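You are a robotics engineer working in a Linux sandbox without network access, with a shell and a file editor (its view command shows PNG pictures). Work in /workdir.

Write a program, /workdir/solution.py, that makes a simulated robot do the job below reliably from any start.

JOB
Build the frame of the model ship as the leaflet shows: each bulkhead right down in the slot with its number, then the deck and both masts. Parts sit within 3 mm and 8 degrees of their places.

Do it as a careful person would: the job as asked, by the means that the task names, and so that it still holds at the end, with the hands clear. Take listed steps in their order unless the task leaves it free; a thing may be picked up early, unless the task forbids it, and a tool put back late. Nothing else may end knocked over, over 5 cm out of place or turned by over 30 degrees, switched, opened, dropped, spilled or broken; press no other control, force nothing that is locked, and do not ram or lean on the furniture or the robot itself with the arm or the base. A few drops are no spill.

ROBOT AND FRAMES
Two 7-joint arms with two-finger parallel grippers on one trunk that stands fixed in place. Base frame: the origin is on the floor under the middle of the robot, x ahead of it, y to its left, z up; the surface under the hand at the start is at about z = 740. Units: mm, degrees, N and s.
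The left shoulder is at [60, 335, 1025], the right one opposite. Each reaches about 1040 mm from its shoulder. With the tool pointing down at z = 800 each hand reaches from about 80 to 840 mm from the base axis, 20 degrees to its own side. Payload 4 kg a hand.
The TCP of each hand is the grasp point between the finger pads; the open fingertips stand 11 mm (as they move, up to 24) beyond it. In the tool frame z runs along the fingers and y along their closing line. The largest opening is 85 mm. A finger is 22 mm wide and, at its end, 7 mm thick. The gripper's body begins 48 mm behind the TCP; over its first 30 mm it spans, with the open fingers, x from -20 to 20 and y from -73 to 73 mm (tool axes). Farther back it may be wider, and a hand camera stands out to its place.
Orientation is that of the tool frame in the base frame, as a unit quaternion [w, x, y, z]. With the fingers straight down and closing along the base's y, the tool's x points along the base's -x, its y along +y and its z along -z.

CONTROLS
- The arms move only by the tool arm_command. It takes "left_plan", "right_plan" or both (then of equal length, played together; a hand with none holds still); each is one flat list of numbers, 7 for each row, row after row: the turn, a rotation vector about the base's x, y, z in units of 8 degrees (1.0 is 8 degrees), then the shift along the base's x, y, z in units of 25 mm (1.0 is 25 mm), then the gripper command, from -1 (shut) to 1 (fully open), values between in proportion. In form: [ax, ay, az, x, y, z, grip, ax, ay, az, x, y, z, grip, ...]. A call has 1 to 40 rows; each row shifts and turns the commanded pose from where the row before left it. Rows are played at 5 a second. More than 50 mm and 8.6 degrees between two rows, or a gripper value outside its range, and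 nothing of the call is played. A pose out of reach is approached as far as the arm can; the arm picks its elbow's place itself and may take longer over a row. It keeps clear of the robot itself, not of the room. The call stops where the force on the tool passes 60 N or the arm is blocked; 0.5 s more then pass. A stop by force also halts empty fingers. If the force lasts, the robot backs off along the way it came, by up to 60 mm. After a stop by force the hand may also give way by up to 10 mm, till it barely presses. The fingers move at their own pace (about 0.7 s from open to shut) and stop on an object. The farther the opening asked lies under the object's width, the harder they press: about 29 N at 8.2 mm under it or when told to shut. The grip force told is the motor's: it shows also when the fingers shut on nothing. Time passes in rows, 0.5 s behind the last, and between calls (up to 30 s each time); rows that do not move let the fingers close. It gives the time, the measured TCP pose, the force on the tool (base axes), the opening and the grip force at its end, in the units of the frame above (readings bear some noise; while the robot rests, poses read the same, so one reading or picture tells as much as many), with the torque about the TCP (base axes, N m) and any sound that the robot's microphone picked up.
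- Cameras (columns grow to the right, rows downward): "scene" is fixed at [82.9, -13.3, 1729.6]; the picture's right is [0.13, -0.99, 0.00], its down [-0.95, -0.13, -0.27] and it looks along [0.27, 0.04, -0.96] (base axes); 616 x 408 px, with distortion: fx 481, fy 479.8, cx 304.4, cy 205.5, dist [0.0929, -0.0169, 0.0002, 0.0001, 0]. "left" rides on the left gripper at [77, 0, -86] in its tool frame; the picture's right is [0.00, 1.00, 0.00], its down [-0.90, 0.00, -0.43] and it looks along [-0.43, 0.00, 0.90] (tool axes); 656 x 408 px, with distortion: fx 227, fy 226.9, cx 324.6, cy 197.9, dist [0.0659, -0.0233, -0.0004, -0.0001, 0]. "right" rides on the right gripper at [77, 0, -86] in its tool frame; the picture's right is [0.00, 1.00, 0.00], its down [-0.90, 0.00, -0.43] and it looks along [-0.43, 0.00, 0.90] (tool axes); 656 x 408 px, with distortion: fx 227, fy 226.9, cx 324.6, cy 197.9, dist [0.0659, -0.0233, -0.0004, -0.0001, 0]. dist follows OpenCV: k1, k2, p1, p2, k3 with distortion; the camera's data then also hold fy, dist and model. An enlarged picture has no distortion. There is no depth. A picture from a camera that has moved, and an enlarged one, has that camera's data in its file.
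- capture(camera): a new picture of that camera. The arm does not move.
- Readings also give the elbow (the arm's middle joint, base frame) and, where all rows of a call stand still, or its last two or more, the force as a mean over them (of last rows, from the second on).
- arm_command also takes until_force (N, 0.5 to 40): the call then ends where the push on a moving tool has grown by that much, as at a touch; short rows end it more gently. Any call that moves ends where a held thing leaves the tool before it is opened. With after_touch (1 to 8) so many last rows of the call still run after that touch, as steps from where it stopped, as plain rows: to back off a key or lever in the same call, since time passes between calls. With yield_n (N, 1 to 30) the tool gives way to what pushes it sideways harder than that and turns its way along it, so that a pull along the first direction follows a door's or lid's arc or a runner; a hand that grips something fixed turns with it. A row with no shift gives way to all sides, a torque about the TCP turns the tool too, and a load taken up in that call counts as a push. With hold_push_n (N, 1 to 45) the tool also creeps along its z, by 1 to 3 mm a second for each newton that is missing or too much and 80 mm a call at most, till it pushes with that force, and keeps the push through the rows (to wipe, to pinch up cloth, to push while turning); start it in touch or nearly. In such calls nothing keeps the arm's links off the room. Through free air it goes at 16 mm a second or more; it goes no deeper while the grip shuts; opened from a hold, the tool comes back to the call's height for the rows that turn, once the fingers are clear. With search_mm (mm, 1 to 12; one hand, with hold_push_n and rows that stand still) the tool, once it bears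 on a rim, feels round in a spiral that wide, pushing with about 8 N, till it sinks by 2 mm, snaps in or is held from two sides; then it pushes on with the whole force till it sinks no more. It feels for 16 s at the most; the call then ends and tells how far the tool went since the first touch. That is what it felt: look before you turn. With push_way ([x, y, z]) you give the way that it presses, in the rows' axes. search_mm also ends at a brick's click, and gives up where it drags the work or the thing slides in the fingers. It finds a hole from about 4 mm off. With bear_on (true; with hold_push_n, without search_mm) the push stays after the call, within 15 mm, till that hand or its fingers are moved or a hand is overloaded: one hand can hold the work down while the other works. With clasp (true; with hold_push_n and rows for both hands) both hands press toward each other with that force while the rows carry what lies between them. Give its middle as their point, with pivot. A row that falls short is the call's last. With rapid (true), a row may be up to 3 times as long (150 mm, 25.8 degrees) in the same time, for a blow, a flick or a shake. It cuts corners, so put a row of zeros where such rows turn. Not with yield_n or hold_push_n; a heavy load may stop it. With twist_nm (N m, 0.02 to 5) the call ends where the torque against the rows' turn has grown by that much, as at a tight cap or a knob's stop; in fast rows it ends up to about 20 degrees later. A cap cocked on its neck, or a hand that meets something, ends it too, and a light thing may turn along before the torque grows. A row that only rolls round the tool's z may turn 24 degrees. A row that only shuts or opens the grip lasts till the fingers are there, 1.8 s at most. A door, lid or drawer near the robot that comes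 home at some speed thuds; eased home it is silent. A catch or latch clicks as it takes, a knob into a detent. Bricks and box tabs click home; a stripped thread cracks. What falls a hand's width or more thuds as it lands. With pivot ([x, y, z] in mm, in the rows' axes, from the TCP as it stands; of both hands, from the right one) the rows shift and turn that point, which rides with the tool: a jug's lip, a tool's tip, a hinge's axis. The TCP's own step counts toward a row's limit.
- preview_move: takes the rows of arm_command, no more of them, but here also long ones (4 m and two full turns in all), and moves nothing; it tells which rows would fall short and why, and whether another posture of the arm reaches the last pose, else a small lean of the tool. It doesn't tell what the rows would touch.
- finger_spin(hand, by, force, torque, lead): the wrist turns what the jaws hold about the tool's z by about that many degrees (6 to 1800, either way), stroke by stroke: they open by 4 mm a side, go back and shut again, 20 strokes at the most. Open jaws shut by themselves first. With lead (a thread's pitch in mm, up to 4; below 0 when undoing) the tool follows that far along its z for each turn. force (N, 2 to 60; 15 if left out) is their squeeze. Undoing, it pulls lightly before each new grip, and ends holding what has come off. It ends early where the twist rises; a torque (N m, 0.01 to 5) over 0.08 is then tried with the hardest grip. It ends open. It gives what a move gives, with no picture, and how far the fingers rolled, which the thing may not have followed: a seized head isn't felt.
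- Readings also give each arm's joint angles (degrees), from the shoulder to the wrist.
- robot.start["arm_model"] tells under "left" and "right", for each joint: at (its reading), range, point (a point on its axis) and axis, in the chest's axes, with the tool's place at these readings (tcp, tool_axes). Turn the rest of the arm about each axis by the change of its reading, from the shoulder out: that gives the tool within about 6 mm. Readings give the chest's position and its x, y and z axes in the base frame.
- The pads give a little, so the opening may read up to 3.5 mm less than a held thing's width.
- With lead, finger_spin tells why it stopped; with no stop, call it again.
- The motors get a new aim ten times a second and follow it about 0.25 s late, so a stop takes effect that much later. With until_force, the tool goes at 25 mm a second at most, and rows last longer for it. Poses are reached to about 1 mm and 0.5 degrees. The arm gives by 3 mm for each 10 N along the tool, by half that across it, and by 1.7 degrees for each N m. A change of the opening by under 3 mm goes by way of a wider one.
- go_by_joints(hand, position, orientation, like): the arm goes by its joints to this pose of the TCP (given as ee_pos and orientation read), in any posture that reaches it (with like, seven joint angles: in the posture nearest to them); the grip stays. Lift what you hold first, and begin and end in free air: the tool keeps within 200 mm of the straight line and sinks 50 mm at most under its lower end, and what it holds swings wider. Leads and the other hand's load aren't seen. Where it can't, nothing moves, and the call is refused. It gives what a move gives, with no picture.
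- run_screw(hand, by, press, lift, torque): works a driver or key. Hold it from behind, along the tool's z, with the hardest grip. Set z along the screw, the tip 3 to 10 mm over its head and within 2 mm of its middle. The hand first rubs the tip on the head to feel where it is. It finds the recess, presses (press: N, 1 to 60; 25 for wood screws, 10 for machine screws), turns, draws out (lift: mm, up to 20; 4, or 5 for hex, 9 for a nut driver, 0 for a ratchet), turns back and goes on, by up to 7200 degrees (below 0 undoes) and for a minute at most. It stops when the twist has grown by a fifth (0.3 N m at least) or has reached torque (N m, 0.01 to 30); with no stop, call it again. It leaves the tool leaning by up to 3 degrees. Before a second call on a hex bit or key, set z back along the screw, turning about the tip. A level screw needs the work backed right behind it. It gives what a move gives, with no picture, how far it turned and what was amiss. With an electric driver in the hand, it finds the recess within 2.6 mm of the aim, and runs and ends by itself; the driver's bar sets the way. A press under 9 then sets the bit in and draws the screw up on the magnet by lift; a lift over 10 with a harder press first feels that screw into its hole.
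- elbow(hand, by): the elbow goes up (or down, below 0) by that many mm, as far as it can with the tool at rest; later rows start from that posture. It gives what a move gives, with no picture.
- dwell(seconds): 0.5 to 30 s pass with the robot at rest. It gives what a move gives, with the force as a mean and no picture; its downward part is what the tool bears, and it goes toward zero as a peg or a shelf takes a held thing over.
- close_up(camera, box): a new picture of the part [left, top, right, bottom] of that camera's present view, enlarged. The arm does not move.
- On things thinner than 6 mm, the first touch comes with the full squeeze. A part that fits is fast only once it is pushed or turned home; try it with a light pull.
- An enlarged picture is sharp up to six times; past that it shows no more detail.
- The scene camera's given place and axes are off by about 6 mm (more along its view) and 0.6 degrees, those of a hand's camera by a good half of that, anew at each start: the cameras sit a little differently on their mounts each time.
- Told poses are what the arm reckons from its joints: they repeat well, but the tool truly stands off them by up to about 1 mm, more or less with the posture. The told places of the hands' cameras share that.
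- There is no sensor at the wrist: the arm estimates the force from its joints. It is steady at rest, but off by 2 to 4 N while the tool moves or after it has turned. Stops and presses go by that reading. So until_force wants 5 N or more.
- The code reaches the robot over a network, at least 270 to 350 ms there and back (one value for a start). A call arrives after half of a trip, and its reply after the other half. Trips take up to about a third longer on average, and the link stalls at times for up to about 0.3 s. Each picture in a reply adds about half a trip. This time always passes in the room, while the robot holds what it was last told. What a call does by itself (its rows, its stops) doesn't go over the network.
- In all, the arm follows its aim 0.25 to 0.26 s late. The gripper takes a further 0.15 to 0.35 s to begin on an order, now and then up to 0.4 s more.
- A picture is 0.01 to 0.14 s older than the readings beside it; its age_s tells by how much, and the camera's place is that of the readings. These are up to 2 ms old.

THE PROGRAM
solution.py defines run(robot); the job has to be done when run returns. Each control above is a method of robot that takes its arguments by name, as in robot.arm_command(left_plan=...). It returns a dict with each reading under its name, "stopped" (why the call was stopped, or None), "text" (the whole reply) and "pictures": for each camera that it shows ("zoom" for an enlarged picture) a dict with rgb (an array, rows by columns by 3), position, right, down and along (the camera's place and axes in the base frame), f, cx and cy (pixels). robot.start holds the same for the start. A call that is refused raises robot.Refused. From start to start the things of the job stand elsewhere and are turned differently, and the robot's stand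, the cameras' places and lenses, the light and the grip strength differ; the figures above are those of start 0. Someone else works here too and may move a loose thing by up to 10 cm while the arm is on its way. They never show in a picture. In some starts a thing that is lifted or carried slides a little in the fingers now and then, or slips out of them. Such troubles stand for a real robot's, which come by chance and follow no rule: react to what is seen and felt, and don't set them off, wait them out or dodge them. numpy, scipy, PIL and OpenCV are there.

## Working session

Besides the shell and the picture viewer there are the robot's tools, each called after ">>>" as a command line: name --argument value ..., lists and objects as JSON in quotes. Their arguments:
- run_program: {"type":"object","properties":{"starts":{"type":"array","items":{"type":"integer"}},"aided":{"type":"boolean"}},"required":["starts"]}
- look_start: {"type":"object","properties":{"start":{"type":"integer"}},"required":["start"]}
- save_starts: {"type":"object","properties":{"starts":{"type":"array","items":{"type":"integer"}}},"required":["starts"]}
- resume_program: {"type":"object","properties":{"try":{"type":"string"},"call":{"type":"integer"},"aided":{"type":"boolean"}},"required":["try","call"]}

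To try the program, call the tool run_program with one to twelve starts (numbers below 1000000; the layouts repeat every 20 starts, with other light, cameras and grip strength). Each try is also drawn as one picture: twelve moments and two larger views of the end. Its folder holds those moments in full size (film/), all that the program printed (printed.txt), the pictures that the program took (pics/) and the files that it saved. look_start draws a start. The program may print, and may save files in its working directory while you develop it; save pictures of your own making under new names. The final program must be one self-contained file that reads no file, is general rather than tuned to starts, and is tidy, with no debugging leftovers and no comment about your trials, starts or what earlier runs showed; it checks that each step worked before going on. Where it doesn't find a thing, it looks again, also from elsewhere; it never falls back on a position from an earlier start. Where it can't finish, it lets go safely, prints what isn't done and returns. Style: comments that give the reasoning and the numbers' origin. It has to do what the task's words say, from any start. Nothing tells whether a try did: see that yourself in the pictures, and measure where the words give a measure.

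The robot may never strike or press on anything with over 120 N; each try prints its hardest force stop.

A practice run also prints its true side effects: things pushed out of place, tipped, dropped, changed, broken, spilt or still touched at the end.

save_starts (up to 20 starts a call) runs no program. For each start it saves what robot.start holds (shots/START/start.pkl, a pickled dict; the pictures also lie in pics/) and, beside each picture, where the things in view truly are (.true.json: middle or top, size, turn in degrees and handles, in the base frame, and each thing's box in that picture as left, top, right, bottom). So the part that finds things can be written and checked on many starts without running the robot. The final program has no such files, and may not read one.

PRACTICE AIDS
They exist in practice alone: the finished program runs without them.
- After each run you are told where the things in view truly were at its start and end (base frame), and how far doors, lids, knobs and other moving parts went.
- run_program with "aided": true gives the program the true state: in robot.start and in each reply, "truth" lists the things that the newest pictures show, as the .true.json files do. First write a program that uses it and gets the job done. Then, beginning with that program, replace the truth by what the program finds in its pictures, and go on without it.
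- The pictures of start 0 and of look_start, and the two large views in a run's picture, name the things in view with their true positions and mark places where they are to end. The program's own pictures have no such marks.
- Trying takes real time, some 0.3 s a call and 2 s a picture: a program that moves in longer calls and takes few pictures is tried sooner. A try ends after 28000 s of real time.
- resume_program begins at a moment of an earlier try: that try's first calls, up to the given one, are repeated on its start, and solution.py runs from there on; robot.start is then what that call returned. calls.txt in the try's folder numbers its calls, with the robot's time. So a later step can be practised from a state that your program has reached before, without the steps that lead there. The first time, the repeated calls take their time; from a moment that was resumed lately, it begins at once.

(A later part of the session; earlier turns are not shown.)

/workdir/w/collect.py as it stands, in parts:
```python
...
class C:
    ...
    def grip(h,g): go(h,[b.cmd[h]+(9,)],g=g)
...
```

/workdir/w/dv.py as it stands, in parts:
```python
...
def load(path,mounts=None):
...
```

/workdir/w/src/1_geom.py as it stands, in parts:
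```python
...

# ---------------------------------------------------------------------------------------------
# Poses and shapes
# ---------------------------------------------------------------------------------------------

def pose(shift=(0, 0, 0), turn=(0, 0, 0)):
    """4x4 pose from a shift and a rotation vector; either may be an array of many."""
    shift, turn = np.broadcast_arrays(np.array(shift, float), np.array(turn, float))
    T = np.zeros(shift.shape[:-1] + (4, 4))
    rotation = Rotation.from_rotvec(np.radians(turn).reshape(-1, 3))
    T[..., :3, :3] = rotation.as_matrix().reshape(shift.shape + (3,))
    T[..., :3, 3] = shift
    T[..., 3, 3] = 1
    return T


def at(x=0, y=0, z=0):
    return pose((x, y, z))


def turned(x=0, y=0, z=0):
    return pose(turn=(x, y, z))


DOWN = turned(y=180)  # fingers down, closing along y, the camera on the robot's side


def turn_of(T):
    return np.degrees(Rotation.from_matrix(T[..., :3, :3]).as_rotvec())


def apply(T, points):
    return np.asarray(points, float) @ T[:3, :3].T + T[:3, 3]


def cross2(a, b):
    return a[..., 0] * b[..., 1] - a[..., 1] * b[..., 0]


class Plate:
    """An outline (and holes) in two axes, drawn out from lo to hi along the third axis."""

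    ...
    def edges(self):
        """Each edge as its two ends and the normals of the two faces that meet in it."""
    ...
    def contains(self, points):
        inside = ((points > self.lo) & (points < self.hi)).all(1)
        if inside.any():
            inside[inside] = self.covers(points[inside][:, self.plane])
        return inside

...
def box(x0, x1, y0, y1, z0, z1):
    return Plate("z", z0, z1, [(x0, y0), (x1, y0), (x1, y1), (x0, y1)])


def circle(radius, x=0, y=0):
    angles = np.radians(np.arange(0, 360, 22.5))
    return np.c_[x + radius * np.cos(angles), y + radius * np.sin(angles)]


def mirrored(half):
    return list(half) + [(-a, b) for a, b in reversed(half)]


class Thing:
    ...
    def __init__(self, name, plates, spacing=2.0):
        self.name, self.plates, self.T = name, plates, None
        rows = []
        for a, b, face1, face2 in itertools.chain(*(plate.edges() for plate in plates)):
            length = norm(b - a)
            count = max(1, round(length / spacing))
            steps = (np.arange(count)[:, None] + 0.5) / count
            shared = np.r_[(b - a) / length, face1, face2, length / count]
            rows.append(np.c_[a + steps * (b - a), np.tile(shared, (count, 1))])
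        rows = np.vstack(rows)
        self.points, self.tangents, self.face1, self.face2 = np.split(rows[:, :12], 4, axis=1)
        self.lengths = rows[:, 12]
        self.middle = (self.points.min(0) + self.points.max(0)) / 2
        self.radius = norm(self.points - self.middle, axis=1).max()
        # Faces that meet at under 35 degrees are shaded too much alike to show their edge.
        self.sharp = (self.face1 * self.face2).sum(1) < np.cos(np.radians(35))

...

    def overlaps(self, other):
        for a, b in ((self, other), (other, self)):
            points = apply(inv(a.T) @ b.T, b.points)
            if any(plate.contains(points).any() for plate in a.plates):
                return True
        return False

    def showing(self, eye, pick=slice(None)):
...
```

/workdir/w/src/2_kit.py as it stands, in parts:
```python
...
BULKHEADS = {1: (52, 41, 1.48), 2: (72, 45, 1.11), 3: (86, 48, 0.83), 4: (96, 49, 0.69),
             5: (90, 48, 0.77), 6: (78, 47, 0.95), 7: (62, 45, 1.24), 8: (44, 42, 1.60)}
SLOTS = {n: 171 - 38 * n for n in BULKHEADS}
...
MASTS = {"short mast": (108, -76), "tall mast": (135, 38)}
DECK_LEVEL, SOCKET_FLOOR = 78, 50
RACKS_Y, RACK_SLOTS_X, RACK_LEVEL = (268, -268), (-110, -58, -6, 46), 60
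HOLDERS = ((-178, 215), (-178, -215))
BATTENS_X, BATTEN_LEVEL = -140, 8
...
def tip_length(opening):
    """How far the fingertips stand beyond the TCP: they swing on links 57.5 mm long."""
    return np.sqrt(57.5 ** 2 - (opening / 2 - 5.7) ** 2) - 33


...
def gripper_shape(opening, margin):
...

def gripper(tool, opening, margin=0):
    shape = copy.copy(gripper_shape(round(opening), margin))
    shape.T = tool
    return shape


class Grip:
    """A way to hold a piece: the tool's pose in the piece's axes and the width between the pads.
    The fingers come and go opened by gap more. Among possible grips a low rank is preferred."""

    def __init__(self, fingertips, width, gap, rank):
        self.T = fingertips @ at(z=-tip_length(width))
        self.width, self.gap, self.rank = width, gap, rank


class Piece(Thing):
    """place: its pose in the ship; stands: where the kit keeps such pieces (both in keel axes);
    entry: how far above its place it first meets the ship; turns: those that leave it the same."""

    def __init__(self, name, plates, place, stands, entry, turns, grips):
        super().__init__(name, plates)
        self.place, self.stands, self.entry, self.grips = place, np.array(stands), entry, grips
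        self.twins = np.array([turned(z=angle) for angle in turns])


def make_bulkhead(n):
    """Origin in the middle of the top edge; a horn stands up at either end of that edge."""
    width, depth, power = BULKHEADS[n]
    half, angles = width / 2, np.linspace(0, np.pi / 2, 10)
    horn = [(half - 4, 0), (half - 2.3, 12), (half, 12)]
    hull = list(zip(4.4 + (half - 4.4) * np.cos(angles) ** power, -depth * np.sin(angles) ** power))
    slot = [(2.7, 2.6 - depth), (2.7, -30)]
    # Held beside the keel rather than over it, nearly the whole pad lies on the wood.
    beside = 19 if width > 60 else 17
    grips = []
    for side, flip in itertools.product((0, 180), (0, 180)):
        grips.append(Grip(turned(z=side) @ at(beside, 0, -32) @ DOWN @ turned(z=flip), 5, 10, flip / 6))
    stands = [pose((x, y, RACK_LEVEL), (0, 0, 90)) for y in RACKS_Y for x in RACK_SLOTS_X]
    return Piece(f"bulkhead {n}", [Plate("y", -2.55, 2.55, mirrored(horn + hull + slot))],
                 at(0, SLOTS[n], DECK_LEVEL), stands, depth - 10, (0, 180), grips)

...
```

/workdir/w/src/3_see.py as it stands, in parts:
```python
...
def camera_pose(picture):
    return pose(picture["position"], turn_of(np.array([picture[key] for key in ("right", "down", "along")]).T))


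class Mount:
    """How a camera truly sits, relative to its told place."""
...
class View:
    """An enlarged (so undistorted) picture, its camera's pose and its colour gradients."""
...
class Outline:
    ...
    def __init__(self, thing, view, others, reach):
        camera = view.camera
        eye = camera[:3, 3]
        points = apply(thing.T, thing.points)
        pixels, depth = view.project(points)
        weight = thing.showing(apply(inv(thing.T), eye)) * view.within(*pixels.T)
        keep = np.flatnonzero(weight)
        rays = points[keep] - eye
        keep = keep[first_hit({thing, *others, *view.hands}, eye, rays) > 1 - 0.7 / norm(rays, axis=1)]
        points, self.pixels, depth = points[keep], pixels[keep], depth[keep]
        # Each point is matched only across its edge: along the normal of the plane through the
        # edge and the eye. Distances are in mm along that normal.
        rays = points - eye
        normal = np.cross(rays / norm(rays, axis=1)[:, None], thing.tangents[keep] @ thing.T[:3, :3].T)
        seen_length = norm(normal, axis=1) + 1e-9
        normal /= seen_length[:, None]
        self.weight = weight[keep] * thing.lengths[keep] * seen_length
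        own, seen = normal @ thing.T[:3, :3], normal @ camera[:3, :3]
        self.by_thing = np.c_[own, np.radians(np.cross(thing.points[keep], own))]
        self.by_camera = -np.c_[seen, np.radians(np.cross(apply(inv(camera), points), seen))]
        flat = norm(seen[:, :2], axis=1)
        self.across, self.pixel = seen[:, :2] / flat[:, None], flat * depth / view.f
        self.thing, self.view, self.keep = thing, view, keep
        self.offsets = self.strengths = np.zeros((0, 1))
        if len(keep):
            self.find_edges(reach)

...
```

```bash
cd /workdir; ls runs | tail -15; grep -v '  mv' runs/009_start7/log.txt | cut -c1-220 | head -120
```

```text
005_start3
005_start7
006_start3
008_start1
008_start10
008_start12
008_start16
008_start20
008_start3
008_start5
008_start7
008_start8
008_start9
009_start1
009_start7
7.1 == find_board
10.2   search board 60000 1.8 s
10.2 == calibrate
58.6 CAL [442.9 100.4 750.    0.    0.1   0. ] [array([-1.1, -2.7, -2.6,  0.1, -0.1,  0.1]), array([ 4.5, -0.1,  0.6,  0.1, -0.1, -0.1])] [[-58, 268], [46, -268], [-110, -268], [-6, 268], [-6, -268], [-110, 268], [46, 26
58.6 == install bulkhead 1
58.6 == inspect bulkhead 1
66.4 LOC bulkhead 1 [15, 16] OK agr [0.89, 0.82] brd 0.95 off [-58.  135.  -17.5  -0.   -0.   90. ] misfit 148.0 B [443.  100.5 749.9   0. ] TRUE d=[-0.2  0.5  0. ] tilt 0 yaw 0.0
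66.4 == take bulkhead 1
68.9 == close_on left grip [ 17.    0.   -7.6   0.  180.    0. ] 5 0.0
75.3 == set_in left
81.4 LOC bulkhead 1 [17, 18] OK agr [0.84, 0.61] brd 0.87 off [-0.8  0.6 87.8 -0.1  0.6 -0.2] misfit 87.8 B [442.8 100.4 750.    0. ] TRUE d=[-0.  -0.1 -0.7] tilt 1 yaw -90.0
84.7 LOC bulkhead 1 [19, 20] OK agr [0.8, 0.64] brd 0.9 off [-0.   0.3 38.  -0.3  0.1 -0.2] misfit 38.0 B [442.8 100.6 750.2   0. ] TRUE d=[-0.1  0.8 -1.3] tilt 0 yaw -90.0
89.2 LOC bulkhead 1 [21, 22] OK agr [0.84, 0.67] brd 0.92 off [ 0.  -0.2  0.1  0.1 -0.   0.2] misfit 0.2 B [442.8 100.6 750.3   0. ] TRUE d=[-0.1  0.5 -0.2] tilt 0 yaw -90.0
93.9 LOC bulkhead 1 [23, 24] OK agr [0.84, 0.87] brd 0.93 off [ 0.1  0.   0.  -0.1 -0.   0.2] misfit 0.1 B [442.8 100.8 750.4   0. ] TRUE d=[-0.1  0.9 -0.2] tilt 0 yaw -90.0
100.1 == install bulkhead 2
100.1 == inspect bulkhead 2
104.2 LOC bulkhead 2 [25, 26] OK agr [0.83, 0.89] brd 0.9 off [  46.1 -362.9  -17.5    0.1    0.2   90. ] misfit 366.2 B [443.  100.5 750.1   0. ] TRUE d=[0.1 0.6 0.1] tilt 0 yaw 0.0
104.2 == take bulkhead 2
106.7 == close_on right grip [ -19.     0.    -7.6 -180.     0.     0. ] 5 0.0
112.8 == set_in right
119.1 LOC bulkhead 2 [27, 28] OK agr [0.84, 0.8] brd 0.84 off [ 0.2  0.2 91.2 -0.5  0.2 -0.2] misfit 91.2 B [442.8 100.4 750.2   0. ] TRUE d=[ 0.   0.5 -1. ] tilt 0 yaw 90.0
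122.5 LOC bulkhead 2 [29, 30] OK agr [0.79, 0.85] brd 0.86 off [-0.3  0.  41.5 -0.1  0.2 -0.2] misfit 41.5 B [442.8 100.5 750.4   0. ] TRUE d=[-0.3  0.5 -0.6] tilt 1 yaw 90.0
127.4 LOC bulkhead 2 [31, 32] OK agr [0.81, 0.79] brd 0.89 off [ 0.1 -0.3 -0.2 -0.3  0.5  0.3] misfit 0.4 B [442.9 100.5 750.4   0. ] TRUE d=[-0.1  0.1 -1.3] tilt 1 yaw 90.0
132.0 LOC bulkhead 2 [33, 34] OK agr [0.83, 0.82] brd 0.91 off [-0.1  0.1 -0.1 -0.2  0.   0.2] misfit 0.2 B [442.8 100.5 750.5   0. ] TRUE d=[-0.3  0.6 -0.1] tilt 0 yaw 90.0
139.3 == install bulkhead 3
139.3 == inspect bulkhead 3
144.0 LOC bulkhead 3 [35, 36] OK agr [0.89, 0.88] brd 0.92 off [-110.1 -324.9  -17.4    0.1    0.3   90. ] misfit 343.5 B [442.9 100.3 750.1   0. ] TRUE d=[-0.1  0.3 -0.3] tilt 0 yaw 0.0
144.0 == take bulkhead 3
146.0 == close_on right grip [ -19.     0.    -7.6 -180.     0.     0. ] 5 0.0
152.2 == set_in right
158.6 LOC bulkhead 3 [37, 38] OK agr [0.86, 0.81] brd 0.84 off [ 1.1  0.2 94.7 -0.7 -0.   0.1] misfit 94.7 B [442.4 100.4 750.2  -0. ] TRUE d=[-0.3  0.3 -1.1] tilt 0 yaw 90.0
162.0 LOC bulkhead 3 [39, 40] OK agr [0.8, 0.82] brd 0.81 off [ 0.1  0.3 44.8  0.1 -0.1  0.1] misfit 44.8 B [442.4 100.4 750.4  -0. ] TRUE d=[-0.3 -0.3 -0.8] tilt 1 yaw 90.0
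166.9 LOC bulkhead 3 [41, 42] OK agr [0.75, 0.82] brd 0.88 off [-0.  -0.3 -0.2 -0.2  0.1  0.1] misfit 0.4 B [442.3 100.4 750.4  -0. ] TRUE d=[-0.6  0.  -0.7] tilt 1 yaw 90.0
171.3 LOC bulkhead 3 [43, 44] OK agr [0.78, 0.81] brd 0.9 off [-0.1  0.1 -0.1  0.2 -0.   0.1] misfit 0.2 B [442.4 100.4 750.5  -0. ] TRUE d=[ 0.5  0.5 -0.6] tilt 0 yaw 90.0
178.5 == install bulkhead 4
178.5 == inspect bulkhead 4
182.6 LOC bulkhead 4 [45, 46] OK agr [0.91, 0.86] brd 0.93 off [ -6.1 248.9 -17.5  -0.   -0.1  90. ] misfit 249.6 B [442.3 100.5 750.2  -0. ] TRUE d=[-0.7  0.4  0.3] tilt 0 yaw 0.0
182.6 == take bulkhead 4
184.6 == close_on left grip [ 19.    0.   -7.6   0.  180.    0. ] 5 0.0
190.6 == set_in left
197.7 LOC bulkhead 4 [47, 48] OK agr [0.87, 0.77] brd 0.83 off [-0.5 -0.1 94.9 -0.1 -0.3  0.3] misfit 94.9 B [442.1 100.5 750.4  -0. ] TRUE d=[-0.   0.4 -1.1] tilt 0 yaw -90.0
201.1 LOC bulkhead 4 [49, 50] OK agr [0.85, 0.77] brd 0.85 off [-0.  -0.  45.7 -0.   0.2 -0.2] misfit 45.7 B [442.  100.6 750.6  -0. ] TRUE d=[ 0.1  0.6 -0.2] tilt 0 yaw -90.0
206.1 LOC bulkhead 4 [51, 52] OK agr [0.84, 0.8] brd 0.9 off [ 0.2 -0.  -0.1 -0.1  0.3 -0.2] misfit 0.2 B [442.  100.5 750.7  -0. ] TRUE d=[-0.8  0.5  0.1] tilt 0 yaw -90.0
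210.5 LOC bulkhead 4 [53, 54] OK agr [0.84, 0.84] brd 0.88 off [ 0.1 -0.  -0.1  0.  -0.  -0.3] misfit 0.1 B [442.  100.7 750.8  -0. ] TRUE d=[-0.7  0.7  0.2] tilt 0 yaw -90.0
218.1 == install bulkhead 5
218.1 == inspect bulkhead 5
223.0 LOC bulkhead 5 [55, 56] OK agr [0.86, 0.9] brd 0.93 off [  -6.  -248.9  -17.6   -0.1   -0.1  -90. ] misfit 249.6 B [442.3 100.3 750.4  -0. ] TRUE d=[ 0.3  0.4 -0.2] tilt 0 yaw 0.0
223.0 == take bulkhead 5
225.5 == close_on right grip [ -19.     0.    -7.6 -180.     0.     0. ] 5 0.0
232.7 == set_in right
239.7 LOC bulkhead 5 [57, 58] OK agr [0.85, 0.83] brd 0.83 off [ 1.1 -0.  94.4 -0.7 -0.1 -0.2] misfit 94.4 B [441.9 100.1 750.4  -0. ] TRUE d=[ 0.3 -0.1 -1.2] tilt 0 yaw 90.0
243.1 LOC bulkhead 5 [59, 60] OK agr [0.81, 0.8] brd 0.8 off [-0.1 -0.3 44.6  0.1  0.3 -0.2] misfit 44.6 B [441.9 100.5 750.5  -0. ] TRUE d=[-0.2  0.2 -0.9] tilt 1 yaw 90.0
248.2 LOC bulkhead 5 [61, 62] OK agr [0.78, 0.85] brd 0.87 off [ 0.3 -0.1 -0.1 -0.6  0.4 -0.1] misfit 0.3 B [441.8 100.6 750.5  -0. ] TRUE d=[ 0.   0.3 -0.6] tilt 1 yaw 90.0
252.7 LOC bulkhead 5 [63, 64] OK agr [0.8, 0.82] brd 0.86 off [-0.1  0.1 -0.2  0.   0.  -0.2] misfit 0.2 B [441.8 100.6 750.5  -0. ] TRUE d=[-0.1  0.7 -0.6] tilt 0 yaw 90.0
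259.5 == install bulkhead 6
259.5 == inspect bulkhead 6
264.7 LOC bulkhead 6 [65, 66] OK agr [0.89, 0.86] brd 0.96 off [-110.1  325.   -17.4    0.1   -0.1   90. ] misfit 343.6 B [442.1 100.7 750.2  -0. ] TRUE d=[-0.9  0.7  0.4] tilt 0 yaw 0.0
264.7 == take bulkhead 6
266.7 == close_on left grip [ 19.    0.   -7.6   0.  180.    0. ] 5 0.0
273.7 == set_in left
281.1 LOC bulkhead 6 [67, 68] OK agr [0.87, 0.75] brd 0.83 off [ 0.5  1.2 92.9 -0.3  0.7  0.2] misfit 92.9 B [441.8 100.2 750.4  -0.1] TRUE d=[ 0.3  0.4 -1.2] tilt 1 yaw -90.0
284.5 LOC bulkhead 6 [69, 70] OK agr [0.82, 0.73] brd 0.87 off [ 0.3  0.1 43.8  0.   0.1 -0.3] misfit 43.8 B [441.8 100.4 750.5  -0.1] TRUE d=[ 0.2  0.6 -1.1] tilt 0 yaw -90.0
289.4 LOC bulkhead 6 [71, 72] OK agr [0.85, 0.7] brd 0.9 off [ 0.   0.1 -0.1  0.1  0.3 -0.3] misfit 0.2 B [441.9 100.5 750.5  -0. ] TRUE d=[-0.1  0.7 -0. ] tilt 0 yaw -90.0
293.9 LOC bulkhead 6 [73, 74] OK agr [0.83, 0.87] brd 0.9 off [-0.2  0.1 -0.  -0.1 -0.  -0.3] misfit 0.2 B [441.8 100.4 750.6  -0. ] TRUE d=[-0.3  0.5  0. ] tilt 0 yaw -90.0
301.1 == install bulkhead 7
301.1 == inspect bulkhead 7
306.0 LOC bulkhead 7 [75, 76] OK agr [0.82, 0.85] brd 0.95 off [ 46.  362.9 -17.6   0.1  -0.2  89.9] misfit 366.3 B [442.  100.4 750.4  -0. ] TRUE d=[-0.9  0.4  0.1] tilt 0 yaw 0.0
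306.0 == take bulkhead 7
308.1 == close_on left grip [ 19.    0.   -7.6   0.  180.    0. ] 5 0.0
314.4 == set_in left
320.6 LOC bulkhead 7 [77, 78] OK agr [0.82, 0.7] brd 0.83 off [-1.8  0.8 89.6 -0.1 -2.8  0.1] misfit 89.7 B [441.9 100.  750.4  -0.1] TRUE d=[ 0.  -0.  -0.4] tilt 3 yaw -90.0
323.9 LOC bulkhead 7 [79, 80] OK agr [0.75, 0.75] brd 0.88 off [-0.3  0.4 42.2  0.  -0.1  0.1] misfit 42.2 B [441.8 100.2 750.4  -0. ] TRUE d=[-0.4  0.7 -0.8] tilt 0 yaw -90.0
328.8 LOC bulkhead 7 [81, 82] OK agr [0.79, 0.76] brd 0.88 off [ 0.1  0.1 -0.1  0.  -0.   0.1] misfit 0.2 B [441.9 100.4 750.4  -0. ] TRUE d=[ 0.1  0.6 -0.1] tilt 0 yaw -90.0
333.5 LOC bulkhead 7 [83, 84] OK agr [0.85, 0.86] brd 0.89 off [ 0.   0.   0.1 -0.2 -0.  -0.1] misfit 0.1 B [441.8 100.6 750.3  -0. ] TRUE d=[-0.1  0.6 -0. ] tilt 0 yaw -90.0
340.3 == install bulkhead 8
340.3 == inspect bulkhead 8
344.7 LOC bulkhead 8 [85, 86] OK agr [0.85, 0.8] brd 0.96 off [ -58.1 -134.9  -17.6   -0.2    0.1  -90. ] misfit 148.0 B [442.4 100.3 750.   -0.1] TRUE d=[ 0.   0.4 -0.4] tilt 0 yaw 0.0
344.7 == take bulkhead 8
346.7 == close_on right grip [ -17.     0.    -7.6 -180.     0.     0. ] 5 0.0
352.8 == set_in right
359.4 LOC bulkhead 8 [87, 88] OK agr [0.88, 0.77] brd 0.87 off [-0.5  0.7 86.6 -0.1 -1.3  0.1] misfit 86.6 B [442.1  99.8 750.   -0.1] TRUE d=[ 0.1 -0.4 -0.3] tilt 1 yaw 90.0
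362.7 LOC bulkhead 8 [89, 90] OK agr [0.77, 0.73] brd 0.91 off [-0.1  0.2 38.4  0.   0.   0.1] misfit 38.4 B [442.1 100.2 750.1  -0. ] TRUE d=[ 0.   0.4 -1.5] tilt 0 yaw 90.0
367.3 LOC bulkhead 8 [91, 92] OK agr [0.77, 0.74] brd 0.91 off [-0.1 -0.   0.  -0.3  0.1 -0.1] misfit 0.2 B [442.1 100.1 750.2  -0. ] TRUE d=[ 0.   0.  -0.8] tilt 0 yaw 90.0
371.9 LOC bulkhead 8 [93, 94] OK agr [0.79, 0.84] brd 0.91 off [-0.  -0.   0.  -0.4 -0.1 -0.2] misfit 0.2 B [442.1 100.3 750.2  -0. ] TRUE d=[ 0.1  0.1 -0.8] tilt 0 yaw 90.0
378.0 == install deck
378.0 == inspect deck
382.3 LOC deck [95, 96] OK agr [0.92, 0.91] brd 0.86 off [-139.7    4.4  -70.1    0.    -0.2    0.1] misfit 156.3 B [441.6 100.7 750.1  -0.2] TRUE d=[-0.1  0.  -0.9] tilt 0 yaw -90.0
382.3 == take deck
384.8 == close_on left grip [ -0.  -16.1  26.2   0.  180.    0. ] 49.7 0
391.6 == set_in left
396.5 LOC deck [97, 98] OK agr [0.83, 0.9] brd 0.73 off [ 0.4  0.5 73.1 -0.   0.   0.1] misfit 73.1 B [441.8 100.4 750.1  -0.1] TRUE d=[ 0.5  0.5 -0.9] tilt 0 yaw -90.0
400.0 LOC deck [99, 100] OK agr [0.71, 0.84] brd 0.74 off [ 0.4 -0.2 18.  -2.  -0.2 -0. ] misfit 18.2 B [441.8 100.6 750.2  -0. ] TRUE d=[ 0.3  0.3 -0.7] tilt 3 yaw -90.0
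403.1 LOC deck [101, 102] OK agr [0.77, 0.87] brd 0.75 off [ 0.5 -0.1 22.7 -0.1 -0.4 -0.2] misfit 22.7 B [441.9 100.5 750.2  -0. ] TRUE d=[ 0.5  1.1 -1.3] tilt 0 yaw -90.0
407.3 LOC deck [103, 104] OK agr [0.69, 0.85] brd 0.75 off [ 0.7 -0.4 -0.2  0.1  0.2 -0.2] misfit 0.8 B [441.8 100.6 750.2  -0. ] TRUE d=[-0.4  0.8 -1.1] tilt 0 yaw -90.0
411.8 LOC deck [105, 106] OK agr [0.85, 0.68] brd 0.76 off [ 0.5 -0.5  0.1  0.   0.2 -0.2] misfit 0.7 B [441.7 100.5 750.3  -0. ] TRUE d=[ 0.4  0.7 -0.8] tilt 0 yaw -90.0
418.7 == install short mast
418.7 == inspect short mast
423.1 LOC short mast [107, 108] OK agr [0.74, 0.79] brd 0.96 off [-177.9 -139.3  -50.4   -0.3   -0.1   -0.1] misfit 231.5 B [441.3  99.6 750.6   0. ] TRUE d=[-0.4 -0.5 -0.1] tilt 0 yaw -90.0
423.1 == take short mast
425.4 == close_on right grip [ -0.    0.  114.5   0.  180.    0. ] 7.7 0
431.6 == set_in right
437.6 LOC short mast [109, 110] OK agr [0.85, 0.81] brd 0.82 off [ 0.8 -0.5 88.6  0.2 -0.3  0.1] misfit 88.6 B [441.7  99.9 750.4  -0. ] TRUE d=[-0.5  0.2  0.4] tilt 0 yaw -115.0
441.0 LOC short mast [111, 112] OK agr [0.83, 0.78] brd 0.84 off [ 0.3  0.4 38.1  0.2 -0.3  0.1] misfit 38.1 B [441.7 100.  750.3  -0. ] TRUE d=[-0.1  0.1 -0.3] tilt 0 yaw -115.0
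445.6 LOC short mast [113, 114] OK agr [0.81, 0.7] brd 0.88 off [-0.5  0.7  0.1  0.3  0.6  0.1] misfit 0.9 B [441.9 100.  750.2  -0. ] TRUE d=[ 0.2  0.5 -0.4] tilt 1 yaw -116.0
450.0 LOC short mast [115, 116] OK agr [0.86, 0.76] brd 0.86 off [-0.1 -0.2  0.3 -0.  -0.   0.1] misfit 0.4 B [441.9 100.  750.1  -0. ] TRUE d=[-0.1 -0.2 -0.2] tilt 0 yaw -116.0
457.3 == install tall mast
457.3 == inspect tall mast
461.3 LOC tall mast [117, 118] OK agr [0.76, 0.76] brd 0.94 off [-177.8  177.4  -50.5    0.2   -0.1    0.1] misfit 256.2 B [441.3 101.  750.7  -0.1] TRUE d=[-1.   1.5 -0.6] tilt 0 yaw -90.0
461.3 == take tall mast
463.6 == close_on left grip [ -0.    0.  141.5   0.  180.    0. ] 7.7 0
470.1 == set_in left
477.0 LOC tall mast [119, 120] OK agr [0.91, 0.8] brd 0.82 off [-1.6  0.4 87.6 -0.3  0.4  0.1] misfit 87.6 B [441.9 100.4 750.6  -0.1] TRUE d=[0.3 0.3 0. ] tilt 1 yaw -90.0
480.4 LOC tall mast [121, 122] OK agr [0.81, 0.67] brd 0.8 off [-0.5 -0.4 40.8  0.   0.5  0.1] misfit 40.8 B [442.  100.5 750.5  -0.1] TRUE d=[0.3 1.1 2.2] tilt 0 yaw -90.0
484.8 LOC tall mast [123, 124] OK agr [0.77, 0.66] brd 0.8 off [-0.4 -0.3  2.9  0.   0.3  0.1] misfit 3.0 B [442.  100.8 750.5  -0.1] TRUE d=[0.3 0.5 2.3] tilt 0 yaw -90.0
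489.4 LOC tall mast [125, 126] OK agr [0.81, 0.83] brd 0.82 off [-0.2 -0.1  0.3  0.2 -0.1  0.5] misfit 0.5 B [441.9 100.8 750.4  -0. ] TRUE d=[-0.2  0.6 -0.5] tilt 0 yaw -90.0
495.6 END cpu 25 views 126
```

```bash
cd /workdir; tail -25 runs/009_start1/log.txt | cut -c1-260
```

```text
364.6   mv r [  17.3 -132.9   69.9] hd 0 z [   0    0 -100] ok [-0.1 -0.1  0. ] 0.0 F [-0.3, 0.5, 1.9] w 14.8 [ -4  49 -47  94  42  56 122]  
366.1   mv r [  17.3 -132.8  119.9] hd 0 z [   0    0 -100] ok [-0.8 -0.7  0.8] 0.1 F [0.7, 0.6, 0.9] w 14.8 [ -5  45 -50  91  38  62 125]  
366.1 LOC bulkhead 8 [93, 94] OK agr [0.82, 0.84] brd 0.9 off [-0.1 -0.  -0.   0.1 -0.1 -0.2] misfit 0.1 B [491.2   0.3 750.3  -0. ] TRUE d=[-0.7  0.4 -0.5] tilt 0 yaw 90.0
369.6   mv l [-20. 290. 220.] hd 44 z [   0    0 -100] ok [-0.3  0.9  0.3] 0.3 F [-2.6, -1.9, -0.5] w 10.0 [-28  26 -48  97  21  66 109]  
371.9   mv r [ -20. -290.  220.] hd 45 z [   0    0 -100] ok [ 0.2 -0.6  0.3] 0.6 F [-0.2, -0.2, 0.0] w 14.8 [-28  26 -47  98  20  66 110]  
371.9 == install deck
371.9 == inspect deck
374.1   mv r [-140.3  -96.3  124.1] hd 0 z [   0    0 -100] ok [-0.7 -0.1 -0.1] 0.1 F [0.4, -1.0, -1.3] w 50.0 [  2  33 -53 114  34  51 107]  
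375.9   mv r [-140.2  -11.2   99.2] hd 0 z [   0    0 -100] ok [0.2 0.2 0.1] 0.3 F [0.8, -0.9, 2.0] w 50.0 [ 17  41 -48 104  37  53  98]  
375.9 LOC deck [95, 96] OK agr [0.92, 0.94] brd 0.87 off [-140.1    4.9  -69.7   -0.1   -0.3   -0. ] misfit 156.6 B [491.1   0.4 750.1  -0. ] TRUE d=[-1.  -0.1 -0.3] tilt 0 yaw -90.0
375.9 == take deck
378.4   mv r [-140.5  -11.1   84.5] hd 0 z [   0    0 -100] ok [-0.3 -0.4 -0.4] 0.3 F [-0.4, 0.2, -0.1] w 64.0 [ 18  42 -46 106  39  50  97]  
378.4 == close_on right grip [ -0.  -16.1  26.2   0.  180.    0. ] 49.7 0
381.3   mv r [-140.2  -11.2   34.5] hd 0 z [   0    0 -100] ok [-0.1 -0.6  0.2] 0.2 F [-0.3, -1.1, 0.0] w 64.0 [ 21  46 -42 108  44  44  93] UF 
383.3   mv r [-140.3  -11.4   34.6] hd 0 z [   1    0 -100] ok [ 0.1 -0.3 -0.3] 0.1 F [1.0, -0.3, 0.6] w 49.6 [ 21  46 -42 108  44  44  92]  
384.9   mv r [-140.4  -11.5   79.5] hd 0 z [   1    0 -100] ok [-0.2  0.3 -0.3] 0.1 F [0.9, -1.4, 0.6] w 49.6 [ 18  42 -46 106  40  50  96]  
384.9 == set_in right
387.5   mv r [ -0.2 -16.2 177.2] hd 0 z [   0    0 -100] ok [ 0.6 -0.1 -0.5] 0.2 F [-0.5, -1.5, -0.5] w 49.6 [ 11  45 -50  77  34  74 119]  
389.8   mv l [-20.  143.6 150. ] hd 0 z [  0 -50 -87] SHORT [ 2.1  7.7 -1.3] 0.7 F [-0.1, 14.6, -0.6] w 14.0 [-37  48 -67 107  23  42 146]  
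389.8   EXC in set_in Setback('the left hand did not get to where it was sent')
389.8 == put_down right 
392.1   mv l [-20. 290. 220.] hd 44 z [   0    0 -100] SHORT [-3.3 -7.9  1.9] 0.8 F [-2.5, -2.4, 1.8] w 10.0 [-28  26 -49  98  20  65 109]  
392.1   EXC in put_down Setback('the left hand did not get to where it was sent')
392.1   EXC in install Setback('the left hand did not get to where it was sent')
392.1 END cpu 20 views 96
```

View /workdir/start0/pics/000_scene.png

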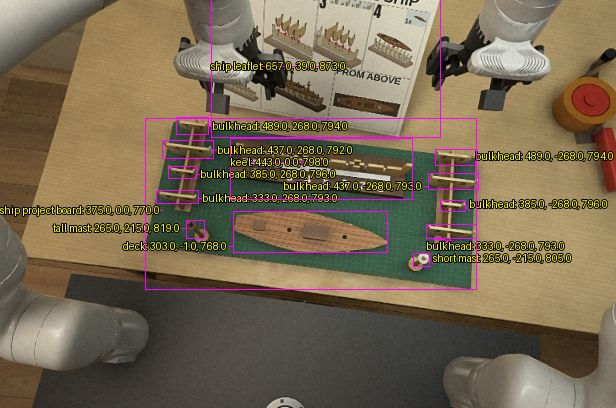

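```bash
cd /workdir; cp -r w/src w/src_009; python3 - <<'E'
import re
def sub(path, old, new):
    s=open(path).read(); assert s.count(old)==1,(path,old,s.count(old)); open(path,'w').write(s.replace(old,new))
G='w/src/1_geom.py'; K='w/src/2_kit.py'; S='w/src/3_see.py'; H='w/src/4_hand.py'
sub(G,'''    def overlaps(self, other):
        for a, b in ((self, other), (other, self)):
            points = apply(inv(a.T) @ b.T, b.points)
            if any(plate.contains(points).any() for plate in a.plates):
                return True
        return False
''','''    def placed(self, T):
        """A copy of the thing at another pose."""
        double = copy.copy(self)
        double.T = T
        return double

    def overlaps(self, other):
        for a, b in ((self, other), (other, self)):
            points = apply(inv(a.T) @ b.T, b.points)
            points = points[(abs(points - a.middle) < a.half).all(1)]
            if len(points) and any(plate.contains(points).any() for plate in a.plates):
                return True
        return False
''')
sub(G,'''        self.middle = (self.points.min(0) + self.points.max(0)) / 2
''','''        self.half = np.ptp(self.points, axis=0) / 2
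        self.middle = self.points.min(0) + self.half
''')
s=open(K).read()
s=s[:s.index('def gripper(tool')]+'''def gripper(tool, opening, margin=0):
    return gripper_shape(round(opening), margin).placed(tool)


class Grip:
    """A way to hold a piece: the tool's pose in the piece's axes and the width between the pads.
    The fingers come and go opened by gap more. Among possible grips a low rank is preferred; one
    point of rank weighs as much as one degree of lean."""

    def __init__(self, fingertips, width, gap, rank):
        self.T = fingertips @ at(z=-tip_length(width))
        self.width, self.opening, self.rank = width, min(width + gap, 85), rank


class Piece(Thing):
    """place: its pose in the ship; stands: where the kit keeps such pieces (both in keel axes);
    entry: how far above its place it first meets the ship; turns: those that leave it the same;
    lying: its poses when it lies loose on level ground."""

    def __init__(self, name, plates, place, stands, entry, turns, lying):
        super().__init__(name, plates)
        self.place, self.stands, self.entry, self.lying = place, np.array(stands), entry, np.array(lying)
        self.twins = np.array([turned(z=angle) for angle in turns])
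        self.grips, self.last_seen = [], None

    def add_grip(self, fingertips, width, gap, rank):
        """Adds it for each equal turn of the piece, and with the camera on either side."""
        for twin, flip in itertools.product(self.twins, (0, 180)):
            self.grips.append(Grip(twin @ fingertips @ turned(z=flip), width, gap, rank + flip / 18))

    def lose(self):
        if self.T is not None:
            self.last_seen, self.T = self.centre, None


def make_bulkhead(n):
    """Origin in the middle of the top edge; a horn stands up at either end of that edge."""
    width, depth, power = BULKHEADS[n]
    half, angles = width / 2, np.linspace(0, np.pi / 2, 10)
    horn = [(half - 4, 0), (half - 2.3, 12), (half, 12)]
    hull = list(zip(4.4 + (half - 4.4) * np.cos(angles) ** power, -depth * np.sin(angles) ** power))
    plate = Plate("y", -2.55, 2.55, mirrored(horn + hull + [(2.7, 2.6 - depth), (2.7, -30)]))
    stands = [pose((x, y, RACK_LEVEL), (0, 0, 90)) for y in RACKS_Y for x in RACK_SLOTS_X]
    piece = Piece(f"bulkhead {n}", [plate], at(0, SLOTS[n], DECK_LEVEL), stands, depth - 10, (0, 180),
                  [pose((0, 0, 2.55), (90, 0, 0))])
    # By its faces. Held beside the keel rather than over it, nearly the whole pad lies on the wood.
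    pad = np.mgrid[-10:11:4, 0:1, -36:0:4].reshape(3, -1).T
    beside = 19 if width > 60 else 17
    for x, z, lean in itertools.product((6, beside, 31), (-32, -22, -12), range(-180, 180, 15)):
        tips = at(x, 0, z) @ turned(y=lean) @ DOWN
        on_wood = plate.contains(apply(tips, pad)).mean()
        if on_wood > 0.2 and apply(inv(tips), piece.points)[:, 2].min() > -60:
            piece.add_grip(tips, 5, 10, 60 * (1 - on_wood) + abs(x - beside) / 2 + z / 5)
    # By its top edge and the two tips of its hull, for when it lies flat.
    for x, y in itertools.product((-6, 0, 6), (8, 2, 1, 0)):
        piece.add_grip(at(x, y, -depth / 2) @ turned(x=-90), depth, 12, 30 - 3 * y)
    return piece


def make_deck():
    """Origin on the underside. It is held by its cabin, failing that by its faces or its edges."""
    side = [(15.7, 150.2)] + [(BULKHEADS[n][0] / 2 - 5.6, y) for n, y in SLOTS.items()] + [(2.6, -163)]
    holes = [circle(4.7, 0, y) for _, y in MASTS.values()]
    cabin, hatch = box(-14.8, 14.8, -41, 8.7, 3, 17.7), box(-10, 10, 88, 112, 3, 8.7)
    piece = Piece("deck", [Plate("z", 0, 3, mirrored(side), *holes), cabin, hatch], at(z=DECK_LEVEL),
                  [at(BATTENS_X, 5, BATTEN_LEVEL)], 16, (0,), [at(), pose((0, 0, 17.7), (0, 180, 0))])
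    for lean in (0, -20, 20, -40, 40):
        # Leaning, the pad dips a corner, which has to stay over the planks.
        tips = at(0, -16.1, 5 + 11 * abs(np.sin(np.radians(lean))))
        piece.add_grip(tips @ turned(y=lean) @ DOWN, 49.7, 14, 0)
        piece.add_grip(tips @ turned(z=90) @ turned(y=lean) @ DOWN, 29.6, 14, 30)
    for (x, y), s in itertools.product((side[3], side[6]), (1, -1)):
        piece.add_grip(at(s * (x - 20), y, 1.5) @ turned(y=-90 * s) @ turned(z=90), 3, 12, 40)
    for x, y in (side[2], side[6]):
        piece.add_grip(at(0, y, 5) @ turned(z=90), 2 * x + 3, 12, 60)
    return piece


def make_mast(name):
    """Origin at the foot. Standing, it is held by the pin above its collar; lying, by its shaft."""
    length, y = MASTS[name]
    collar = Plate("z", length - 24.2, length - 21.8, circle(10.1))
    piece = Piece(name, [Plate("z", 0.8, length, circle(3.85)), collar], at(0, y, SOCKET_FLOOR),
                  [at(*place) for place in HOLDERS], 31, range(0, 360, 30), [pose((0, 0, 3.85), (0, 86, 0))])
    piece.add_grip(at(z=length - 18) @ DOWN, 7.7, 14, 0)
    for z, lean, beyond in itertools.product((length - 58, 30), (45, 90), (9, 5, 3)):
        # The pad's leading corner reaches so far beyond the mast's axis.
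        x = 11 * np.cos(np.radians(lean)) - beyond
        piece.add_grip(at(x, 0, z) @ turned(y=lean) @ DOWN, 7.7, 16, 50 - 4 * beyond)
    return piece


'''
open(K,'w').write(s)

sub(S,"self.thing, self.view, self.keep = thing, view, keep","self.thing, self.view = thing, view")

open(H,'w').write('''# ---------------------------------------------------------------------------------------------
# The hands
# ---------------------------------------------------------------------------------------------

TOUCH = 8  # N; safely above the 2 to 4 N by which the force reading errs in motion
POSTURE = (-25, 22, -50, 88, 17, 78, 155)  # joint angles: elbow up and out, the wrist free to turn
UPPER_ARM, FOREARM, WRIST = 421, 314, 310  # from joint to joint and on to the TCP, by the arm model


class Setback(Exception):
    """A step did not work out; the piece in question is taken up afresh."""


class Hand:
    def __init__(self, robot, name, readings):
        self.robot, self.name, self.readings = robot, name, readings
        self.side = 1 if name == "left" else -1
        self.shoulder = np.array([60, self.side * 335, 1025])
        self.other = None
        self.aim, self.opening = self.T, self.width
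        self.piece = self.grip = None
        self.lens = robot.start["pictures"][name]
        self.camera, self.mount = inv(self.T) @ camera_pose(self.lens), Mount()

    @property
    def T(self):
        w, x, y, z = self.readings[self.name + "_orientation"]
        turn = np.degrees(Rotation.from_quat([x, y, z, w]).as_rotvec())
        return pose(self.readings[self.name + "_ee_pos"], turn)

    @property
    def width(self):
        return self.readings[self.name + "_grip_width"]

    @property
    def touching(self):
        return norm(self.readings[self.name + "_wrist_force"]) > TOUCH

    def upright(self, x, y, z, heading=0):
        return at(x, y, z) @ turned(z=self.side * heading) @ DOWN

    def heading(self, tool):
        """The tool's turn about the vertical. From the working posture the wrist can turn nearly
        all the way round in the sense counted here, but only some 25 degrees against it."""
        quat = Rotation.from_matrix((tool @ DOWN)[..., :3, :3]).as_quat()
        return (self.side * np.degrees(2 * np.arctan2(quat[..., 2], quat[..., 3])) + 35) % 360 - 35

    def strain(self, tools):
        """How awkward tool poses are: leaning, far round, or on the other hand's side. It is
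        infinite out of reach; 30 mm of the arm's length are kept in hand for lifting."""
        lean, heading = np.degrees(np.arccos(np.clip(-tools[..., 2, 2], -1, 1))), self.heading(tools)
        wrist = tools[..., :3, 3] - WRIST * tools[..., :3, 2]
        cost = lean + abs(heading) / 8 + np.maximum(-self.side * wrist[..., 1], 0) / 8
        reached = norm(wrist - self.shoulder, axis=-1) < UPPER_ARM + FOREARM - 30
        return np.where(reached & (lean < 65) & (heading > -20) & (heading < 310), cost, np.inf)

    def unwind(self):
        """Takes up the working posture, high enough for any swing on the way."""
        self.move(at(z=max(0, 1120 - self.T[2, 3])) @ self.aim)
        self.readings.update(self.robot.go_by_joints(
            hand=self.name, position=[420, self.side * 260, 1120], orientation=[0, 0, 1, 0], like=list(POSTURE)))
        self.aim = self.T

    def rows(self, poses, step, swing):
        """Straight lines through these poses, in rows of at most step mm and swing degrees."""
        rows, last = [], self.aim
        for tool in poses:
            turn, shift = turn_of(tool @ inv(last)), tool[:3, 3] - last[:3, 3]
            count = int(max(norm(shift) / step, norm(turn) / swing)) + 1
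            rows += [[*(turn / count / 8), *(shift / count / 25), min(self.opening / 42.5 - 1, 1)]] * count
            last = tool
        return np.array(rows)

    def can_follow(self, poses):
        plan = {self.name + "_plan": self.rows(poses, 200, 45).ravel().tolist()}
        return "fall short" not in self.robot.preview_move(**plan)["text"]

    def move(self, *poses, step=45, opening=None, **feel):
        """Goes through these poses. Tells whether it got to the last one."""
        if opening is not None:
            self.opening = opening
        rows = self.rows(poses, step, 8.3)
        for first in range(0, len(rows), 40):
            plan = {self.name + "_plan": rows[first:first + 40].ravel().tolist()}
            self.readings.update(self.robot.arm_command(**plan, **feel))
            if self.readings["stopped"]:
                break
        # Rows add to the commanded pose, which isn't told. In free air the reading stands within
        # 1 mm of it and only nudges the reckoning. An arm that is merely pushed aside keeps its
        # command; one that was stopped, or ran out of reach, starts anew from where it is.
        miss, stopped = inv(poses[-1]) @ self.T, self.readings["stopped"]
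        arrived = not stopped and norm(miss[:3, 3]) < 3 and norm(turn_of(miss)) < 2
        if self.touching and not stopped:
            self.aim = poses[-1]
        else:
            self.aim = poses[-1] @ pose(0.3 * miss[:3, 3], 0.3 * turn_of(miss)) if arrived else self.T
        self.check_hold()
        return arrived

    def check_hold(self):
        if self.piece:
            self.piece.T = self.T @ inv(self.grip.T)
            if self.width < 1:
                self.piece.lose()
                self.piece = None
                raise Setback("it slipped out of the fingers")

    def fingers(self, opening):
        self.move(self.aim, opening=opening)

    def look(self, point, radius):
        """An enlarged picture of what lies within radius of the point."""
        x, y, depth = apply(inv(self.T @ self.camera), point)
        lens, depth = self.lens, max(depth, 20)
        size = np.array(np.shape(lens["rgb"])[1::-1])
        half = size / 2 * np.clip(radius * lens["f"] / depth / (size[1] / 2), 1 / 6, 1)
        middle = np.array([x, y]) * lens["f"] / depth + (lens["cx"], lens["cy"])
        middle = np.clip(middle, half, size - half)
        reply = self.robot.close_up(camera=self.name, box=[int(v) for v in (*(middle - half), *(middle + half))])
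        self.readings.update(reply)
        return View(reply["pictures"]["zoom"], self.mount, [gripper(h.T, h.width) for h in (self, self.other)])


''')
E
python3 - <<'E'
import pickle,numpy as np,glob,json
s=pickle.load(open('/workdir/shots/3/start.pkl','rb'))
print(s['arm_model']['left'])
for n in range(20):
    s=pickle.load(open(f'/workdir/shots/{n}/start.pkl','rb'))
    T=json.load(open(glob.glob(f'/workdir/shots/{n}/pics/*scene*.true.json')[0]))
    T=T if isinstance(T,list) else T.get('things',T)
    k=[t for t in T if t['name']=='keel'][0]['centre']
    W={52:1,72:2,86:3,96:4,90:5,78:6,62:7,44:8}
    print(n,s['chest position'],k,'L',sorted(W.get(t['size'][1],0) for t in T if t['name']=='bulkhead' and t['centre'][1]>k[1]),'R',sorted(W.get(t['size'][1],0) for t in T if t['name']=='bulkhead' and t['centre'][1]<k[1]))
E
```

```text
{'at': [14.44, 35.76, -29.04, 58.23, 16.44, 89.55, 141.2], 'range': [[-175.0, 175.0], [-126.0, 126.0], [-175.0, 175.0], [2.0, 145.0], [-175.0, 175.0], [-117.0, 117.0], [-175.0, 175.0]], 'point': [[60.0, 330.0, -128.4], [61.3, 335.2, 0.0], [182.0, 310.7, 170.7], [297.2, 275.3, 343.3], [455.8, 139.9, 343.6], [538.2, 73.4, 342.9], [538.1, 73.0, 175.4]], 'axis': [[0.0, 0.0, -1.0], [0.2493, 0.9684, 0.0], [0.5659, -0.1457, 0.8115], [0.5995, 0.7484, -0.2837], [0.7792, -0.6268, -0.007], [0.6268, 0.7792, -0.0007], [0.0002, -0.0011, -1.0]], 'slides': [False, False, False, False, False, False, False], 'tcp': [538.2, 72.9, 33.4], 'tool_axes': [[-1.0, 0.0003, -0.0002], [0.0003, 1.0, -0.0011], [0.0002, -0.0011, -1.0]]}
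0 [0.0, 0.0, 1024.8] [443.0, 0.0, 798.0] L [1, 4, 6, 7] R [2, 3, 5, 8]
1 [-0.1, -0.0, 1024.8] [493.0, 0.0, 798.0] L [1, 4, 6, 7] R [2, 3, 5, 8]
2 [-0.1, 0.1, 1024.7] [443.0, 0.0, 798.0] L [1, 4, 6, 7] R [2, 3, 5, 8]
3 [-0.0, 0.1, 1024.8] [493.0, -50.0, 798.0] L [1, 4, 6, 7] R [2, 3, 5, 8]
4 [-0.2, 0.0, 1024.8] [493.0, 50.0, 798.0] L [1, 4, 6, 7] R [2, 3, 5, 8]
5 [-0.1, -0.0, 1024.7] [443.0, 50.0, 798.0] L [1, 4, 6, 7] R [2, 3, 5, 8]
6 [0.1, -0.1, 1024.8] [443.0, 0.0, 798.0] L [1, 4, 6, 7] R [2, 3, 5, 8]
7 [-0.0, 0.0, 1024.9] [443.0, 100.0, 798.0] L [1, 4, 6, 7] R [2, 3, 5, 8]
8 [0.2, 0.0, 1024.9] [543.0, 0.0, 798.0] L [1, 4, 6, 7] R [2, 3, 5, 8]
9 [-0.1, -0.0, 1024.8] [543.0, 0.0, 798.0] L [1, 4, 6, 7] R [2, 3, 5, 8]
10 [0.1, 0.1, 1024.8] [493.0, -50.0, 798.0] L [1, 4, 6, 7] R [2, 3, 5, 8]
11 [-0.0, 0.0, 1024.8] [543.0, 0.0, 798.0] L [1, 4, 6, 7] R [2, 3, 5, 8]
12 [0.1, -0.2, 1024.9] [543.0, -50.0, 798.0] L [1, 4, 6, 7] R [2, 3, 5, 8]
13 [0.3, -0.1, 1024.9] [443.0, 50.0, 798.0] L [1, 4, 6, 7] R [2, 3, 5, 8]
14 [0.0, 0.3, 1024.8] [543.0, 0.0, 798.0] L [1, 4, 6, 7] R [2, 3, 5, 8]
15 [0.0, 0.1, 1024.7] [493.0, -50.0, 798.0] L [1, 4, 6, 7] R [2, 3, 5, 8]
16 [-0.0, 0.0, 1024.7] [443.0, 100.0, 798.0] L [1, 4, 6, 7] R [2, 3, 5, 8]
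17 [-0.0, 0.1, 1025.0] [443.0, 0.0, 798.0] L [1, 4, 6, 7] R [2, 3, 5, 8]
18 [-0.1, 0.0, 1024.9] [443.0, 50.0, 798.0] L [1, 4, 6, 7] R [2, 3, 5, 8]
19 [-0.0, -0.0, 1024.7] [443.0, 0.0, 798.0] L [1, 4, 6, 7] R [2, 3, 5, 8]
```

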